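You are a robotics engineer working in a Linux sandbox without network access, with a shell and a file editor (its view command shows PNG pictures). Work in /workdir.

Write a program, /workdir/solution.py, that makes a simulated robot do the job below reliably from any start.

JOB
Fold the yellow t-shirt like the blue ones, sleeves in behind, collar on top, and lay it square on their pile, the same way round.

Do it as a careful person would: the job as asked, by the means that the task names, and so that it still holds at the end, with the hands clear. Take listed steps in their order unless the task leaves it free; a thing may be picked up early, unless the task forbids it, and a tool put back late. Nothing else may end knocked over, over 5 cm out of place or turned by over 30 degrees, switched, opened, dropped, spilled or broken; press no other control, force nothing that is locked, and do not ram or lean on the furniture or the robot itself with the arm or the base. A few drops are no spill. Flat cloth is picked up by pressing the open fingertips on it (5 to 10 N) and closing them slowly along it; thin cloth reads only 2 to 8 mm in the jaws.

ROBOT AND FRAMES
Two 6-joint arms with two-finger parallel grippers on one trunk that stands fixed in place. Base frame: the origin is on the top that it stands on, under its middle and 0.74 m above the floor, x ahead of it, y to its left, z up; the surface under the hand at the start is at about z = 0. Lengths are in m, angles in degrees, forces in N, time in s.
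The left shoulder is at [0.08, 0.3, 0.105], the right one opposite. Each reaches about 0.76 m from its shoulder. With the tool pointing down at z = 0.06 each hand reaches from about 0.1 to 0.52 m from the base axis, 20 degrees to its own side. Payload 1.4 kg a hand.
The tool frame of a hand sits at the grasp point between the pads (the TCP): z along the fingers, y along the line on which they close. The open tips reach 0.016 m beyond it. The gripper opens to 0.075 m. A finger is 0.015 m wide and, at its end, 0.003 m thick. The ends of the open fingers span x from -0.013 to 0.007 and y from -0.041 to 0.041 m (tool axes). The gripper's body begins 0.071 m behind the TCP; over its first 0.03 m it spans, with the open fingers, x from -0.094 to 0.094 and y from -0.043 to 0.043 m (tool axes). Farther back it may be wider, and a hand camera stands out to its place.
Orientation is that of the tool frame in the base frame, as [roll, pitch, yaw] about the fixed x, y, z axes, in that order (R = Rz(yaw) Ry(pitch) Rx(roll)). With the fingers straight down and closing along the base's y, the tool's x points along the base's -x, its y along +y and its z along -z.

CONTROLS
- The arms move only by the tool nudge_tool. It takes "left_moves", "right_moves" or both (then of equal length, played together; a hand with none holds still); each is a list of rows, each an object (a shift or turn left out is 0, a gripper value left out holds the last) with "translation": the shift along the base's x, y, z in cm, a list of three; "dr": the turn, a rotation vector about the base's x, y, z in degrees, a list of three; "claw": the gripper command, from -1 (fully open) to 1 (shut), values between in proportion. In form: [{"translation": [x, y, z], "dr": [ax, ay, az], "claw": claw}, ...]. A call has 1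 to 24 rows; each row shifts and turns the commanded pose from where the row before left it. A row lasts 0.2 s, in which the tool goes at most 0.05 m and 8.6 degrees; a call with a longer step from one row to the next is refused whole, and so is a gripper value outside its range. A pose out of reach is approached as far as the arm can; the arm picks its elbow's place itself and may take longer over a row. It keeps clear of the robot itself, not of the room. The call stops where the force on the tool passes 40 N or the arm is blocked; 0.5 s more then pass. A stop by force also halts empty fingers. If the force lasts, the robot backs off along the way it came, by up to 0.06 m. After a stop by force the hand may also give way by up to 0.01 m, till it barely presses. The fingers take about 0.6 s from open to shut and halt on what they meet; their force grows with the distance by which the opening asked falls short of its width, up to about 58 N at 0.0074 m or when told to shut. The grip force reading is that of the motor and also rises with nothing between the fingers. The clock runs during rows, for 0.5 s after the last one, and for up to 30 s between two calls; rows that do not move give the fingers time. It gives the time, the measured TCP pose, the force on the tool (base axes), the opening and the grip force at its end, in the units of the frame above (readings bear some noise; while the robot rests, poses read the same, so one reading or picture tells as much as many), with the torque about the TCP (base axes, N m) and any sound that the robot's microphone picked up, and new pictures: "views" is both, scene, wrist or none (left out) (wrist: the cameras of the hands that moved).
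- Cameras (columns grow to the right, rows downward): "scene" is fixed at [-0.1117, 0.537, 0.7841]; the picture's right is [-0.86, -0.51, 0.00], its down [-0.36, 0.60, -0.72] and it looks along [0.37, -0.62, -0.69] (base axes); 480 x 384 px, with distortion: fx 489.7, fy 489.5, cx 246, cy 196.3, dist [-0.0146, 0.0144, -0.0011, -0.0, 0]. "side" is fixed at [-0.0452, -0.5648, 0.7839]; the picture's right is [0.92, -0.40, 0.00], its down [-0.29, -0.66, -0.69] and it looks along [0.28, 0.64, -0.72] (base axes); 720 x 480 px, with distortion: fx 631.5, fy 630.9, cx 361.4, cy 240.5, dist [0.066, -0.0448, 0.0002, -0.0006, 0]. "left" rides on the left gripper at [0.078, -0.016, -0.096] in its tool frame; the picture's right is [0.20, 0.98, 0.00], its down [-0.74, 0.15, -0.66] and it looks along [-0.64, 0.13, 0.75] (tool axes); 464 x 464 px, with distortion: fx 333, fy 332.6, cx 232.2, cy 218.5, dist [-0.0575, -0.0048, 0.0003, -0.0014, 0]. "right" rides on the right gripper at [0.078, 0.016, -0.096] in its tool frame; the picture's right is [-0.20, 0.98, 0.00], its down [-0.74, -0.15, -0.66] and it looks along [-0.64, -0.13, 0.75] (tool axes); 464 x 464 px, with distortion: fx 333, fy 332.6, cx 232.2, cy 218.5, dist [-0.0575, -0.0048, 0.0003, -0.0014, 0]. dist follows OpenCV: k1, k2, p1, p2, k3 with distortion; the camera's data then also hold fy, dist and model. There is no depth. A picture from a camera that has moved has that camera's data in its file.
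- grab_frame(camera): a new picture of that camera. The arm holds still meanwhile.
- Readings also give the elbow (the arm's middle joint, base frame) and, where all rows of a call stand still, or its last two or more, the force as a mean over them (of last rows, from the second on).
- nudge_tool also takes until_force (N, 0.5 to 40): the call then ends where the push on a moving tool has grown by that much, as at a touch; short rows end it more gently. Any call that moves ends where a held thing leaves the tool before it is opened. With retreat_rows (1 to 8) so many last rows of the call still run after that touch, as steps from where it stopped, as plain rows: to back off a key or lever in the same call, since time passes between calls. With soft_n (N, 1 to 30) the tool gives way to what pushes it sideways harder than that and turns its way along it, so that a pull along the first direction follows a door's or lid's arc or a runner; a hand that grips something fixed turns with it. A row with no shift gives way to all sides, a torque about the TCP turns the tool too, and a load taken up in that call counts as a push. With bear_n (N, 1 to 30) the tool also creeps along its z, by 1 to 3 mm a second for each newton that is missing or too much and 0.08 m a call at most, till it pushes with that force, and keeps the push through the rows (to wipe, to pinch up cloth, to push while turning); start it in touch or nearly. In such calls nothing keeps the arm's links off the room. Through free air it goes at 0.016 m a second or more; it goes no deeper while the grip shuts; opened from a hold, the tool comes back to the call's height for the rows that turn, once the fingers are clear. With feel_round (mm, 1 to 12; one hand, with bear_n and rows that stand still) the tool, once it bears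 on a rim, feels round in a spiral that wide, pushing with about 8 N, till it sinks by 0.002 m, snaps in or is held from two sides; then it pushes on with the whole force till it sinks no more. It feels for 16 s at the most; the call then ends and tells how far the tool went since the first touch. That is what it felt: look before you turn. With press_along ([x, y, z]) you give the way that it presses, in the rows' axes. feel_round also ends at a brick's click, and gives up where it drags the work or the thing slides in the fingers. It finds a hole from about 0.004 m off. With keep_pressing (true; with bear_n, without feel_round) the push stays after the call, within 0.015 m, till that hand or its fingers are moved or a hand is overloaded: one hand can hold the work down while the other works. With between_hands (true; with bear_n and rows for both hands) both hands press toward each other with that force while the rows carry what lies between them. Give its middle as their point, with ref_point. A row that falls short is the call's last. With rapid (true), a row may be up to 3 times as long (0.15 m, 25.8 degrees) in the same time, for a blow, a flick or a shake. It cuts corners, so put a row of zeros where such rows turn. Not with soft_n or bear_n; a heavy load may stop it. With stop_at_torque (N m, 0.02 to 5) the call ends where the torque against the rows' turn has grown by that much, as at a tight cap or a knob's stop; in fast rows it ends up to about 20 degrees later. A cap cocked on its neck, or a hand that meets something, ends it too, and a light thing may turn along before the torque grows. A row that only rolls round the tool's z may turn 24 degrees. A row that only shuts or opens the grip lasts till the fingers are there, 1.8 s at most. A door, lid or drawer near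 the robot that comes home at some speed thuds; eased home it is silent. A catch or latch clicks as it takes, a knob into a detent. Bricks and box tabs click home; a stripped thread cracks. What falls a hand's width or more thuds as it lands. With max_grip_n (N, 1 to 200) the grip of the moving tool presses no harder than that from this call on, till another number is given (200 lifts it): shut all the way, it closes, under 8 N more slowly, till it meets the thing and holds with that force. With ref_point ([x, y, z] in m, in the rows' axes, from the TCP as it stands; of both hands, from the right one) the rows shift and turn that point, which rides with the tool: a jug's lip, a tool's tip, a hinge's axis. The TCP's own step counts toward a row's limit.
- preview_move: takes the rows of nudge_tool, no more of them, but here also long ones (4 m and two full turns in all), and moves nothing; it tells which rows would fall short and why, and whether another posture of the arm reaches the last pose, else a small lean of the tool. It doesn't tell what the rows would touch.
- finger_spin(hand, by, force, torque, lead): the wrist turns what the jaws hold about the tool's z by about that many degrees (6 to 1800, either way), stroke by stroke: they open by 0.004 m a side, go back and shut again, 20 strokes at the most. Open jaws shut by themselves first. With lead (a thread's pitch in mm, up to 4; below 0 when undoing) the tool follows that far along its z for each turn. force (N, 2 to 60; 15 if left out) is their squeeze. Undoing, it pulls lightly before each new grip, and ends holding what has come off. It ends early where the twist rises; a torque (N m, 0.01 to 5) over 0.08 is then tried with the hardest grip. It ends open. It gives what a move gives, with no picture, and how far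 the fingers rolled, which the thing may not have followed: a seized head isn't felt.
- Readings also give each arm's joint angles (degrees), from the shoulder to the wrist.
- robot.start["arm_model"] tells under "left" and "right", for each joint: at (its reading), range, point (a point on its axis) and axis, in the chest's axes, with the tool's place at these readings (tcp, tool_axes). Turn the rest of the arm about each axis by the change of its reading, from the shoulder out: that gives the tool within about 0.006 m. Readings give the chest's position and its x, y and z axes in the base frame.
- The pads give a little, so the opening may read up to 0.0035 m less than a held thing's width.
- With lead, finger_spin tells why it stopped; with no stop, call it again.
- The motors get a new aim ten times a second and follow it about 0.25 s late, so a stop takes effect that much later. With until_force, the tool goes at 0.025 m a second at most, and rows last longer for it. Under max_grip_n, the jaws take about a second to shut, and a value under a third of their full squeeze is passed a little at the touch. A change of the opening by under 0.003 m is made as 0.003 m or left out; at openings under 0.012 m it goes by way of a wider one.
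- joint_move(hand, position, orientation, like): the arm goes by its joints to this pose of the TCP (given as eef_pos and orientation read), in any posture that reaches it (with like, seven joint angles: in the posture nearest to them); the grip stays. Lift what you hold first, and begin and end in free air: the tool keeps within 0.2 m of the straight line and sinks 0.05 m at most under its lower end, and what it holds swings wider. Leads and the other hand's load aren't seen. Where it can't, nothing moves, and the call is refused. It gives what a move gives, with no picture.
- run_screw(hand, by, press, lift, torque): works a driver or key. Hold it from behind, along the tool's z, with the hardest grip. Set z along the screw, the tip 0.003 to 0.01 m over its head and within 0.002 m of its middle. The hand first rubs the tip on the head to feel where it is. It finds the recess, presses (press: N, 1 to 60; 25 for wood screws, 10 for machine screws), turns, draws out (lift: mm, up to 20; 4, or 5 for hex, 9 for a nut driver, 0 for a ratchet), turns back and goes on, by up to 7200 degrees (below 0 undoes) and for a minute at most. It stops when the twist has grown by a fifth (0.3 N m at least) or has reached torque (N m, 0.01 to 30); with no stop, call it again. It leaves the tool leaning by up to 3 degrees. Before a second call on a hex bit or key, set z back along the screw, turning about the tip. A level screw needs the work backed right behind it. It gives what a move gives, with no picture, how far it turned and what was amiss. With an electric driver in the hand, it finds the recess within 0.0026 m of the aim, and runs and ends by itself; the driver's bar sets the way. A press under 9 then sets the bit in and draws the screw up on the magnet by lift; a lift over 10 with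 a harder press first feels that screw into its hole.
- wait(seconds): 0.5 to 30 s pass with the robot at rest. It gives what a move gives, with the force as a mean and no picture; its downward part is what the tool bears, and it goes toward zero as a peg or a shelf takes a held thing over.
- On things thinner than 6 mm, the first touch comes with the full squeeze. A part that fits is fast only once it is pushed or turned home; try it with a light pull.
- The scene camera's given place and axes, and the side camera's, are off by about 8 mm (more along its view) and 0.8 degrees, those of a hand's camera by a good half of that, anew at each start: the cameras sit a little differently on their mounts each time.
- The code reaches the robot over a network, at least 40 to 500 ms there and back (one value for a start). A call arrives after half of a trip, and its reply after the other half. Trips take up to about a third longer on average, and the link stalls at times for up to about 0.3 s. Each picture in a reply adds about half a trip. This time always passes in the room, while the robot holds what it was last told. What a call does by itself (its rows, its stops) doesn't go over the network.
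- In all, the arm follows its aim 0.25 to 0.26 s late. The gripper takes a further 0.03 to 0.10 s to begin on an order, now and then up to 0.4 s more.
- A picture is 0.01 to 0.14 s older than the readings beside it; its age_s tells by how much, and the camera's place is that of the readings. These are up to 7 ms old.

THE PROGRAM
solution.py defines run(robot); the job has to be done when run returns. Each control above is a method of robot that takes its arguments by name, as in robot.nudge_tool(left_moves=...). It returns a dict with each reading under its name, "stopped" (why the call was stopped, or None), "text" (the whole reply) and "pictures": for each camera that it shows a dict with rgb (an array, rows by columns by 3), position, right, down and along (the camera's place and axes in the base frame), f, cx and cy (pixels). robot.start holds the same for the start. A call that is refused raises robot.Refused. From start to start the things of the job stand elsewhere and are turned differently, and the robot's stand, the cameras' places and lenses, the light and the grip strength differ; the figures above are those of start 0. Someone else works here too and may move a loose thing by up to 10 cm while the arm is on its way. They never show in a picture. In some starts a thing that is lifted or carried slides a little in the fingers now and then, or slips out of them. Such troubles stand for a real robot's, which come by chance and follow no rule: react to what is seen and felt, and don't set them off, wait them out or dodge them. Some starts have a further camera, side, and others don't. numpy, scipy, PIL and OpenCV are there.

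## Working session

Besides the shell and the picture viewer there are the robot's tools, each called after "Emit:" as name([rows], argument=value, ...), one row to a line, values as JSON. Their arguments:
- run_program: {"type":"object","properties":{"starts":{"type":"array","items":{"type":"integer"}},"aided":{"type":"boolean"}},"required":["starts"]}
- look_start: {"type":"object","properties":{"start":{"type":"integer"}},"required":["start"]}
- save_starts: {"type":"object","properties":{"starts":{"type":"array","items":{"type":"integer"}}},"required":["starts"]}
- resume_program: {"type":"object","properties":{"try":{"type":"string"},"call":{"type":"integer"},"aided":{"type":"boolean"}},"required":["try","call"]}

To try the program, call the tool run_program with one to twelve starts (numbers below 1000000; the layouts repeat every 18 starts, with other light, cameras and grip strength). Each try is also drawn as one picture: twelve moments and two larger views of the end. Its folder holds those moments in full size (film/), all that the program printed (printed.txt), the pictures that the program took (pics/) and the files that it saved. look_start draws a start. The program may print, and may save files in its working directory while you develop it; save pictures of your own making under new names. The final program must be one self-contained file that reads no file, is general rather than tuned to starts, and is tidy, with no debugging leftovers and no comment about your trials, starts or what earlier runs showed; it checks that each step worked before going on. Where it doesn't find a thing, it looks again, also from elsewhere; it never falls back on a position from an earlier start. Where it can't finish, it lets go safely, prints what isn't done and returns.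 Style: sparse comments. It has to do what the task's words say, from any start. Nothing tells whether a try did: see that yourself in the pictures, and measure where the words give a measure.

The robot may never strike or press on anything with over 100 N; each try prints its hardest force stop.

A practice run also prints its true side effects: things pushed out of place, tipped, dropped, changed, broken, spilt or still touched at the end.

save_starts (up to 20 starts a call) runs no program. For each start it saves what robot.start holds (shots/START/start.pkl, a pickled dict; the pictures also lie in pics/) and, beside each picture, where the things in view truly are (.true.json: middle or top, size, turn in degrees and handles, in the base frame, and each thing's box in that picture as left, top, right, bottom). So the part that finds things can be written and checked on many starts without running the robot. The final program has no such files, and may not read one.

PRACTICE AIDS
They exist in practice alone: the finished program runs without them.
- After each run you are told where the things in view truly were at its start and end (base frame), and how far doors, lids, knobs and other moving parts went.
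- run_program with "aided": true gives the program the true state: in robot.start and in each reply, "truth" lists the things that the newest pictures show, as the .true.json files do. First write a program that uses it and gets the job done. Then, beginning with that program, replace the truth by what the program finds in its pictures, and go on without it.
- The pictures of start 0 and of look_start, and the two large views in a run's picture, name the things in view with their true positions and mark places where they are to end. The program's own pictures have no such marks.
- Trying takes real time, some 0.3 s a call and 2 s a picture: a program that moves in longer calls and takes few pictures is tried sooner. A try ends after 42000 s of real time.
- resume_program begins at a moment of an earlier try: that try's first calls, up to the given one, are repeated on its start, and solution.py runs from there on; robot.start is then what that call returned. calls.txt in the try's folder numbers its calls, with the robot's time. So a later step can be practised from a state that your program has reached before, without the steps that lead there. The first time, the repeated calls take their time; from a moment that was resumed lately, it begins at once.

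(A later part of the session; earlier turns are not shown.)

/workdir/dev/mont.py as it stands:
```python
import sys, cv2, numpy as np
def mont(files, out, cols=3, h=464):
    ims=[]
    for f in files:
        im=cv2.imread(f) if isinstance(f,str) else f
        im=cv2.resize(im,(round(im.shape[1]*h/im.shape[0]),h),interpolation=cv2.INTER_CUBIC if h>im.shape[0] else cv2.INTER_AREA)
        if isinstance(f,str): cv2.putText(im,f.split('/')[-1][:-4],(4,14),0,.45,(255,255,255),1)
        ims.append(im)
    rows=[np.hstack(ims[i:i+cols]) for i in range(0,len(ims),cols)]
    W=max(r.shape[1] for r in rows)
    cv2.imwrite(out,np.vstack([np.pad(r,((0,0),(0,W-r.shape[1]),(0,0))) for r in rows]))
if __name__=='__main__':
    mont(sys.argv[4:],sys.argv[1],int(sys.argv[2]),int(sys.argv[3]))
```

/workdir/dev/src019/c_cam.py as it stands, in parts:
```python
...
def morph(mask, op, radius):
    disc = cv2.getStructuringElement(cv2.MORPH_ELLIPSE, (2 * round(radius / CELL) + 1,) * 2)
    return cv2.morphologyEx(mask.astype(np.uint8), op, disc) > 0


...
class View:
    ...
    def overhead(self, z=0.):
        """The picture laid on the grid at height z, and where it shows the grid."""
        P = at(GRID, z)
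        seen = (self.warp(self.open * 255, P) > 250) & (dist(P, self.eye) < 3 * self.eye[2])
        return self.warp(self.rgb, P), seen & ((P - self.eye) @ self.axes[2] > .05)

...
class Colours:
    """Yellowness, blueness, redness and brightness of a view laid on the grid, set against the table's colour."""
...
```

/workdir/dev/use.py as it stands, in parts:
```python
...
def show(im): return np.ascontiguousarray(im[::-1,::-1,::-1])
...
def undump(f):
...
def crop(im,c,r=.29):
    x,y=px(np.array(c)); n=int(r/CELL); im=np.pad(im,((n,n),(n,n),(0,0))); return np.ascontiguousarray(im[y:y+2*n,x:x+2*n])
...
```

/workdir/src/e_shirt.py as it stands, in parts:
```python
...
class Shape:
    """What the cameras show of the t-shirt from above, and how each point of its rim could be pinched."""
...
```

```bash
cd /workdir && cat src/a_kin.py src/b_plan.py
```

```text
"""Spreads the yellow t-shirt, folds it and lays it on the pile of blue ones."""
from functools import lru_cache
from itertools import combinations, product

import cv2
import numpy as np
from scipy import ndimage
from scipy.optimize import least_squares, minimize
from scipy.spatial.transform import Rotation as Rot

HANDS = ('left', 'right')
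SIDE = {'left': 1, 'right': -1}
UP = np.array([0, 0, 1.])


class Unfinished(Exception):
    pass


def unit(v):
    v = np.asarray(v, float)
    return v / (np.linalg.norm(v, axis=-1, keepdims=True) + 1e-12)


def dist(a, b):
    return np.linalg.norm(np.asarray(a) - b, axis=-1)


def dot(a, b):
    return (a * b).sum(-1)


def heading(a):
    return np.stack([np.cos(a), np.sin(a)], -1)


def angle(v):
    return np.arctan2(v[..., 1], v[..., 0])


def across(v):
    return np.stack([-v[..., 1], v[..., 0]], -1)


def rotated(p, a):
    c, s = np.cos(a), np.sin(a)
    return np.stack([c * p[..., 0] - s * p[..., 1], s * p[..., 0] + c * p[..., 1]], -1)


def wrap(a, period=2 * np.pi):
    return (a + period / 2) % period - period / 2


def at(p, z=0.):
    p = np.asarray(p, float)
    return np.stack(np.broadcast_arrays(p[..., 0], p[..., 1], z), -1)


# Arm geometry. Joint angles are in degrees, without the fixed third reading.

LOW = np.array([-148, -88, 24, -88, 2, -118.])
HIGH = np.array([173, 118, 175, 88, 178, 118.])
UPPER_ARM, FOREARM, CRANK, WRIST = .264, .245, .06, .074
HAND = np.array([.044, 0, .1663])
TIP = np.array([-.003, 0, .016])
HAND_BALLS = np.array(
    [(x, s * y, z, r) for x, y, z, r in ((-.006, .028, .001, .012), (-.005, .037, -.031, .013), (-.005, .049, -.062, .013),
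                                         (-.043, .034, -.062, .016), (-.08, .049, -.061, .014)) for s in (1, -1)]
    + [(-.078, 0, -.072, .024), (-.01, 0, -.07, .018), (-.043, 0, -.105, .029), (-.043, 0, -.145, .032),
       (.005, -.003, -.117, .012), (.045, -.01, -.115, .012), (.084, -.019, -.11, .014)])
ARM = len(HAND_BALLS)
RADII = np.r_[HAND_BALLS[:, 3], .029, .037, .053, .046, .046, .06, .046, .046, .046, .053, .055, .051]
ROOMY = RADII + np.r_[np.zeros(ARM - 1), .003, .011, np.zeros(11)]
BASE = np.array([.05, .122, .064])
POLE = np.array([(-.004, 0, .027, .063), (-.005, 0, .082, .042)]
                + [(-.022 * i, 0, .1 + .05 * i, min(.024 + .004 * i, .039)) for i in range(1, 10)])


def foot(h):
    return np.array([.06, .3 * SIDE[h], .105])


def forward(h, q):
    """TCP position, tool axes, and the shoulder, elbow, two wrist centres and wrist bracket."""
    s = SIDE[h]
    q = np.radians(q)[..., None]
    out = at(heading(-s * q[..., 0, 0]))
    left = np.cross(UP, out)

    def link(a):
        return np.sin(a) * out + np.cos(a) * UP

    shoulder = foot(h) + .02 * out
    elbow = shoulder + UPPER_ARM * link(q[..., 1, :])
    a = q[..., 1, :] + q[..., 2, :]
    wrist = elbow + FOREARM * link(a) + CRANK * link(a - np.pi / 2)
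    a = a + q[..., 3, :]
    palm = wrist + WRIST * link(a)
    b, c = s * (q[..., 4, :] - np.pi / 2), -s * q[..., 5, :]
    z, x = np.cos(b) * link(a) + np.sin(b) * left, link(a + np.pi / 2)
    x = np.cos(c) * x + np.sin(c) * np.cross(z, x)
    R = np.stack([x, np.cross(z, x), z], -1)
    bracket = palm + .02 * link(a) + .078 * link(a - np.pi / 2)
    return palm + R @ HAND, R, np.stack([shoulder, elbow, wrist, palm, bracket], -2)


def inverse(h, p, R):
    """Joint angles for a TCP pose; out of reach, the elbow comes out straight."""
    s, z = SIDE[h], R[..., 2]
    w = p - R @ HAND - foot(h)
    out = at(heading(angle(w)))
    b = np.arcsin(np.clip(dot(z, np.cross(UP, out)), -1, 1))
    a = (np.arctan2(dot(z, out), z[..., 2]) + 1.2) % (2 * np.pi) - 1.2
    r, t = dot(w, out) - .02 - WRIST * np.sin(a), w[..., 2] - WRIST * np.cos(a)
    fore = np.hypot(FOREARM, CRANK)
    k = np.arccos(np.clip((r * r + t * t - UPPER_ARM ** 2 - fore ** 2) / (2 * UPPER_ARM * fore), -1, 1))
    q1 = np.arctan2(r, t) - np.arctan2(fore * np.sin(k), UPPER_ARM + fore * np.cos(k))
    q2 = k + np.arctan2(CRANK, FOREARM)
    x = np.cos(a)[..., None] * out - np.sin(a)[..., None] * UP
    c = np.arctan2(dot(R[..., 0], np.cross(z, x)), dot(R[..., 0], x))
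    return np.degrees(np.stack([-s * angle(w), q1, q2, a - q1 - q2, s * b + np.pi / 2, -s * c], -1))


def slack(q):
    return np.minimum(q - LOW, HIGH - q)


def balls(h, p, R, joints):
    """Middles of the balls that stand for a hand and its arm."""
    shoulder, elbow, wrist, palm, bracket = np.moveaxis(joints, -2, 0)
    arm = [bracket, palm, wrist] + [wrist + (elbow - wrist) * t for t in (.25, .5, .75)]
    arm += [elbow + (shoulder - elbow) * t for t in (0, .28, .56, .82, 1)] + [shoulder - .06 * UP]
    hand = p[..., None, :] + (HAND_BALLS[:, :3] * (1, SIDE[h], 1)) @ np.swapaxes(R, -1, -2)
    return np.concatenate([hand, np.stack(arm, -2)], -2)


def body(h, q):
    return balls(h, *forward(h, q))


def gaps(a, radii_a, b, radii_b):
    """For each ball of the first set, its gap to the second set."""
    squares = dot(a, a)[..., :, None] + dot(b, b)[..., None, :] - 2 * a @ np.swapaxes(b, -1, -2)
    return (np.sqrt(abs(squares)) - radii_b).min(-1) - radii_a


def gaps_between(a, b):
    return gaps(a, ROOMY, b, ROOMY)


def gaps_to_arm(a, b):
    return gaps(a[..., ARM:, :], ROOMY[ARM:], b, ROOMY)


def gap_to_bases(p):
    d = np.stack([abs(p[..., 0] - .06), abs(abs(p[..., 1]) - .3), p[..., 2]], -1) - BASE
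    return dist(np.maximum(d, 0), 0) + np.minimum(d.max(-1), 0)


def gaps_to_body(a):
    hand, radii = a[..., :ARM + 1, :], RADII[:ARM + 1]
    return np.concatenate([gaps(a[..., :ARM + 6, :], RADII[:ARM + 6], POLE[:, :3], POLE[:, 3]),
                           gaps(hand, radii, a[..., ARM + 7:, :], RADII[ARM + 7:]), gap_to_bases(hand) - radii], -1)


# Motion planning. A move is a list of key poses for both hands, solved together in joint space.

PARKED = np.array([-25, -35, 100, 60, 90, 0.])
MARGIN = .011
# Weights on the fingertips' place, on the jaws' being level, on their direction and on the fingers' lean; then a pinch's mark.
LOOSE, RELEASE, PINCH = range(3)
APART = np.array([(200, 2, 2, 1, 0), (1e3, 15, 4, 2, 0), (1e3, 50, 4, 2, 1)])
SIDE_BY_SIDE = np.array([(300, 2, 3, 2, 0), (1e3, 1, 4, 3, 0), (1e3, 50, 3, 3, 1)])
PAIR = .126


def key(tip=None, jaws=None, weights=APART[LOOSE], lean=-UP, floor=-1., give=1e3):
    """Fingertip place, closing direction and finger direction wanted of a hand, with their weights."""
    weights = weights * (tip is not None) * (1, 1, jaws is not None, 1, 1)
    return np.r_[UP if tip is None else tip, (1, 0) if jaws is None else unit(jaws), unit(lean), weights, floor, 1 / give]


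def idle():
    return key(floor=.14, give=25)


def hinge(x):
    return np.maximum(x, 0)


def leaning(R):
    return np.arccos(np.clip(-R[..., 2, 2], -1, 1))


def aimed(p, R, k):
    """The fingertips' place; a twisted pinch catches the cloth to one side of it."""
    y, jaws = R[..., :2, 1], k[..., 3:5]
    return p + R @ TIP + at(.014 * (k[..., 12] * dot(y, jaws) * dot(y, across(jaws)))[..., None] * across(jaws))


def aim_errors(q, R, k):
    y = R[..., 1]
    turned = np.stack([k[..., 9] * y[..., 2], k[..., 10] * dot(y[..., :2], across(k[..., 3:5])),
                       k[..., 12] * 30 * hinge(leaning(R) - .42), hinge(50 - q[..., 2]) / 10], -1)
    return np.concatenate([turned, k[..., 11:12] * (R[..., 2] - k[..., 5:8]), hinge(8 - slack(q))], -1)


def arm_errors(h, q, k, ground):
    p, R, joints = forward(h, q)
    tip, bulk, radii = aimed(p, R, k), balls(h, p, R, joints)[..., 4:ARM + 3, :], RADII[4:ARM + 3]
    low = ground(bulk[..., :2], radii + .01) + radii + .016 - bulk[..., 2]
    errors = [k[..., 8:9] * (tip - k[..., :3]), aim_errors(q, R, k), 200 * hinge(k[..., 13:14] - tip[..., 2:]),
              (q - PARKED) * k[..., 14:], 300 * hinge(low),
              300 * hinge(.04 - dot(joints[..., 3, :] - foot(h), unit(joints[..., 0, :] - foot(h))))[..., None]]
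    return np.concatenate(errors, -1)


def own_gaps(rig, Q):
    """The robot's gaps to itself: the lesser of the true ones and of those that it reckons from its readings."""
    a, b = map(body, HANDS, np.split(np.array([Q, Q - rig.offsets()]), 2, -1))
    soft = [MARGIN + (gaps_to_arm(*pair) - .028) / 4 for pair in ((a, b), (b, a))]
    return np.concatenate([gaps_to_body(a), gaps_to_body(b), gaps_between(a, b), *soft], -1).min(0)


def clearance(rig, Q):
    return min(own_gaps(rig, Q).min(), slack(np.reshape([Q, Q - rig.offsets()], (-1, 6))).min() / 200)


def refine(rig, Q, keys, ends=(None, None), stride=35, wider=0.):
    """Levenberg-Marquardt on all key poses at once. Q is keys by 12 joint angles."""
    n = len(Q)
    steps = np.diff(np.eye(n + 2), axis=0)[(ends[0] is None):n + 1 - (ends[1] is None)] / stride
    pads = [np.zeros(12) if e is None else e for e in ends]

    def errors(Q):
        arms = [arm_errors(h, q, keys[h], rig.ground) for h, q in zip(HANDS, np.split(Q, 2, -1))]
        return np.concatenate([*arms, 400 * hinge(rig.margin + wider - own_gaps(rig, Q))], -1)

    def jerks(Q):
        return steps @ np.vstack([pads[0], Q, pads[1]])

    def total(Q):
        return (errors(Q) ** 2).sum() + (jerks(Q) ** 2).sum()

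    smooth = np.kron(steps[:, 1:-1].T @ steps[:, 1:-1], np.eye(12))
    cost, damping = total(Q), .01
    for _ in range(25):
        e = errors(Q + np.vstack([np.zeros(12), .02 * np.eye(12)])[:, None])
        J = (e[1:] - e[0]).transpose(1, 0, 2) / .02
        H = smooth.copy()
        for i in range(n):
            H[12 * i:12 * i + 12, 12 * i:12 * i + 12] += J[i] @ J[i].T
        slope = (np.einsum('nij,nj->ni', J, e[0]) + steps[:, 1:-1].T @ jerks(Q)).ravel()
        for _ in range(7):
            trial = Q - np.linalg.solve(H + damping * np.eye(12 * n), slope).reshape(n, 12)
            gain = cost - total(trial)
            if gain > 0:
                Q, cost, damping = trial, cost - gain, damping / 4
                break
            damping *= 5
        if gain < .002 * cost and damping < .01 or gain <= 0:
            break
    return Q, cost


def tool_axes(jaws, tilt, lean=0., towards=None):
    """Fingers down and closing along the azimuth `jaws`, tilted about that line, then leant towards a heading."""
    y = at(heading(jaws))
    z = np.sin(tilt)[..., None] * np.cross(y, UP) - np.cos(tilt)[..., None] * UP
    R = np.stack([np.cross(y, z), np.broadcast_to(y, z.shape), z], -1)
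    return R if towards is None else Rot.from_rotvec(lean[:, None] * np.cross(towards, UP)).as_matrix() @ R


def guesses(h, keys, twist):
    """Rough joint paths for one hand, one for each way round of the jaws."""
    keys = [np.r_[k[:3], heading(angle(k[3:5]) + twist), k[5:]] for k in keys]
    turn, tilt, lean = np.radians(list(product(range(-90, 91, 30), range(-50, 81, 10), range(0, 81, 16)))).T
    found = []
    for flip in (0, np.pi):
        path, total = [], 0
        for k in keys:
            if not k[8]:
                path.append(PARKED)
                continue
            out = unit(at(k[:2] - foot(h)[:2]))
            R = tool_axes((angle(k[3:5]) if k[10] else angle(out) + np.pi / 2) + flip + turn, tilt, lean, out)
            q = inverse(h, k[:3] - R @ TIP, R)
            step = abs(q - path[-1]) if path else 35 * turn[:, None]
            cost = (aim_errors(q, R, k) ** 2).sum(-1) + ((step / 35) ** 2 + (hinge(step - 60) / 4) ** 2).sum(-1)
            path.append(q[cost.argmin()])
            total += cost.min()
        found.append((total, np.clip(path, LOW, HIGH)))
    return [path for total, path in found if total < min(f[0] for f in found) + 60]


def solve(rig, keys, fine=(), close=False):
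    """Postures for the keys of one hand or both, and those keys, with one more halfway to each that `fine` lists."""
    n = len(next(iter(keys.values())))
    for ks in keys.values():
        for a, b in zip(ks, ks[1:]):
            b[3:5] *= 1 if a[3:5] @ b[3:5] >= 0 else -1
    twists, stride = ((0, .5, -.5), 15) if close else ((0,), 30)
    starts = [np.hstack(pair) for twist in twists for pair in product(
        *(guesses(h, keys[h], twist) if h in keys else [np.tile(PARKED, (n, 1))] for h in HANDS))]
    keys = {h: np.array(keys.get(h, [idle()] * n)) for h in HANDS}
    found = sorted((refine(rig, Q, keys, stride=stride) for Q in starts), key=lambda f: f[1])[:3]
    if len(fine):
        keys = {h: halved(k, fine) for h, k in keys.items()}
        found = [refine(rig, halved(Q, fine), keys, stride=.7 * stride) for Q, _ in found]
    Q, cost = min(found, key=lambda f: f[1] + 4e4 * hinge(.005 - clearance(rig, between(f[0]))))
    return Q, keys, cost


def halved(rows, fine):
    return np.insert(rows, fine, (rows[fine - 1] + rows[fine]) / 2, 0)


def between(Q):
    return np.linspace(Q, Q[np.r_[1:len(Q), -1]], 6, endpoint=False)


def tips(Q):
    poses = [forward(h, Q[..., 6 * i:6 * i + 6]) for i, h in enumerate(HANDS)]
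    return np.stack([p + R @ TIP for p, R, _ in poses], -2)


def transit(rig, start, end):
    """A clear joint path between two postures in free air."""
    n = int(abs(end - start).max() / 14) + 3
    t = np.linspace(0, 1, n + 2)[1:-1, None]
    heights = np.minimum(tips(start)[:, 2], tips(end)[:, 2])
    keys = {h: np.array([key(floor=min(z, .14))] * n) for h, z in zip(HANDS, heights)}
    found = []
    for detours in ((0, 0), (.5, .5), (.8, 0), (0, .8)):
        bulge = np.repeat(detours, 6) * np.sin(np.pi * t)
        Q = (start + (end - start) * t) * (1 - bulge) + np.tile(PARKED, 2) * bulge
        Q, cost = refine(rig, Q, keys, (start, end), 20, .007)
        lack = hinge(min(.007, clearance(rig, np.array([start, end]))) - clearance(rig, between(np.vstack([start, Q, end]))))
        found.append((cost + 4e4 * lack, Q))
        if lack < .001:
            break
    return np.vstack([min(found, key=lambda f: f[0])[1], end])


def reach_table():
    """How awkward a level pinch is, by distance from the arm's foot and by the jaws' angle to that line."""
    r, jaws, tilt = np.meshgrid(np.arange(0, 1, .01), np.radians(np.arange(0, 181, 10)),
                                np.radians(np.arange(-28, 37, 4)), indexing='ij')
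    cost = 99.
    for turn, flip in product((0, -.3, .3, -.6, .6), (0, np.pi)):
        R = tool_axes(jaws + turn + flip, tilt)
        q = inverse('left', at(foot('left')[:2] + r[..., None] * (1, 0)) - R @ TIP, R)
        awkward = (tilt / .65) ** 2 + 4 * turn ** 2 + hinge(8 - slack(q).min(-1)) / 2
        awkward[:26] += (hinge(MARGIN - gaps_to_body(body('left', q[:26])).min(-1)) / .006) ** 2
        cost = np.minimum(cost, awkward.min(-1))
    r = r[..., 0]
    return cost + (hinge(.2 - r) / .06) ** 2 + (hinge(r - .57) / .025) ** 2


REACH = reach_table()


def reach_cost(h, p, jaws=None):
    out = p - foot(h)[:2]
    turn = 90 + 0 * p[..., 0] if jaws is None else np.degrees(angle(jaws) - angle(out)) % 180
    cost = REACH[np.round(dist(out, 0) * 100).astype(int).clip(0, 99), np.round(turn / 10).astype(int)]
    cramped = hinge(.165 - dist(p, 0)) / .018, hinge(.08 - p[..., 0]) / .025, hinge(.065 - gap_to_bases(at(p))) / .01
    return cost + sum(c ** 2 for c in cramped)


def crossing_cost(left, right):
    """Grows as the arms, reaching for these two places, come in each other's way."""
    def gap(p, a, b):
        return dist(p, a + (b - a) * np.clip(dot(p - a, b - a) / (dot(b - a, b - a) + 1e-9), 0, 1)[..., None])

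    a, b = foot('left')[:2], foot('right')[:2]
    cost = 50 * ((angle(left - a) < angle(right - a)) & (angle(right - b) > angle(left - b)))
    for p, arm in ((left, (b, right)), (right, (a, left))):
        apart = gap(p, *arm)
        cost = cost + np.maximum(hinge(np.clip(.75 * dist(left, right), .08, .16) - apart) / .015,
                                 hinge(.126 + .44 * hinge(dist(*arm) - .43) - apart) / .036) ** 2
    return cost


def holding_cost(hands, places, jaws):
    """Cost of holding one or two places with these hands."""
    cost = sum(reach_cost(*part) for part in zip(hands, places, jaws))
    return cost + (crossing_cost(*(places[hands.index(h)] for h in HANDS)) if len(hands) == 2 else 0)


def choices(count):
    return [HANDS, HANDS[::-1]] if count == 2 else [(h,) for h in HANDS]


def easiest(*stations):
    """Least cost of taking the same hands through stations of (places, jaws)."""
    return np.minimum(*(sum(holding_cost(hands, *s) for s in stations) for hands in choices(len(stations[0][0]))))


def wrist_turn(h, start, jaws, end, turn):
    """Cost of the wrist's roll for turning the jaws by an angle on the way between two places."""
    bearings = [angle(p - foot(h)[:2]) for p in (start, end)]
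    first, roll = wrap(angle(jaws) - bearings[0] + np.pi / 2, np.pi), turn - wrap(bearings[1] - bearings[0])
    most = np.min([np.maximum(abs(first + a), abs(first + a + roll)) for a in (-np.pi, 0, np.pi)], 0)
    return (hinge(most - 1.8) / .1) ** 2


PAIR_PLACES = np.stack(np.meshgrid(np.arange(.08, .63, .02), np.arange(-.44, .45, .02), indexing='ij'), -1)


@lru_cache
def pair_table():
    """How awkward two pinches side by side are, by the way that the pair faces and by its middle."""
    twist, tilt, flip = np.radians(list(product(range(-36, 37, 12), (-42, -30, -20, -10, 0, 10, 20, 30, 42), (0, 180)))).T
    ranks, table = np.unique(np.geomspace(1, 3000, 60).astype(int)) - 1, np.full((24, *PAIR_PLACES.shape[:2]), 99.)
    for i in range(10):
        way = heading(np.radians(15 * i))
        k, R = key(UP, way, SIDE_BY_SIDE[PINCH]), tool_axes(angle(way) + twist + flip, tilt)
        poses = {h: at(s * PAIR / 2 * across(way)) - aimed(0, R, k) for h, s in SIDE.items()}
        a, b = (balls(h, poses[h], R, np.zeros((len(R), 5, 3)))[:, :ARM] for h in HANDS)
        m, n = np.nonzero([gaps(one, RADII[:ARM], b, RADII[:ARM]).min(-1) > MARGIN - .002 for one in a])
        for j, row in enumerate(at(PAIR_PLACES)[:, :, None]):
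            costs, bodies, axes = [], [], np.broadcast_to(R, (len(row), *R.shape))
            for h in HANDS:
                q = inverse(h, row + poses[h], R)
                cost, parts = (aim_errors(q, axes, k) ** 2).sum(-1) + hinge(36 - q[..., 2]) ** 2, body(h, q)
                cost[cost < 99] += (hinge(MARGIN - gaps_to_body(parts[cost < 99]).min(-1)) / .002) ** 2
                costs.append(cost)
                bodies.append(parts)
            cost = costs[0][:, m] + costs[1][:, n]
            live = np.nonzero(cost.min(1) < 99)[0][:, None]
            best = np.argsort(cost[live[:, 0]])[:, ranks]
            gap = gaps_between(bodies[0][live, m[best]], bodies[1][live, n[best]]).min(-1)
            table[i, j, live[:, 0]] = (cost[live, best] + (hinge(MARGIN - gap) / .002) ** 2).min(-1).clip(0, 99)
        table[-i] = table[i, :, ::-1]
    return np.pad(table, ((0, 1), (0, 0), (0, 0)), 'wrap')


def pair_cost(middle, way):
    """Cost of holding side by side, with the left hand on the left as seen along `way`."""
    index = [np.degrees(angle(way)) % 360 / 15, *np.moveaxis((middle - PAIR_PLACES[0, 0]) / .02, -1, 0)]
    index = np.array(np.broadcast_arrays(*index))
    return ndimage.map_coordinates(pair_table(), index.reshape(3, -1), order=1, cval=99).reshape(index.shape[1:])
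```

```bash
cd /workdir && cat > /tmp/p.py <<'EOF'
exec(open('/workdir/dev/use.py').read())
ims=[]
for s,n in ((228,13),(225,None),(236,None)):
    L=open(f'/workdir/runs/019_start{s}/log.txt').read().split('NOTE ')[1:]
    if n is None: n=[k for k in range(1,len(L)) if 'CARRY' in L[k-1] and ' mis ' in L[k]][0]
    rig,V,d=undump(f'/workdir/runs/019_start{s}/step{n}.pkl'); sh=Shape(rig,V,.054)
    for v in V[:4]:
        m=Colours(v,.054); inner=m.seen&(sh.depth>.004)
        red=(m.red>.5)&(m.light>2.8)&inner; blue=(m.blue>0)&m.seen&(sh.depth>.012)
        print(s,n,red.sum(),morph(red,cv2.MORPH_OPEN,.002).sum(),((m.red>.3)&(m.light>2.8)&inner).sum(),blue.sum(),morph(blue,cv2.MORPH_OPEN,.002).sum())
        ims.append(cv2.resize(crop(show(v.overhead(.054)[0]),sh.middle,.13),None,fx=2,fy=2))
ims+=[0*ims[0]]*(-len(ims)%4)
cv2.imwrite('v/a.png',np.vstack([np.hstack(ims[i:i+4]) for i in range(0,len(ims),4)]))
EOF
python3 /tmp/p.py
```

```text
228 13 1 0 44 44 37
228 13 0 0 0 55 52
228 13 0 0 25 34 25
228 13 0 0 0 63 58
225 7 150 146 209 37 32
225 7 128 124 191 40 37
225 7 142 138 204 25 20
225 7 87 85 164 35 34
236 15 172 169 230 14 11
236 15 212 210 275 48 45
236 15 147 145 213 0 0
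236 15 197 195 280 37 33
```

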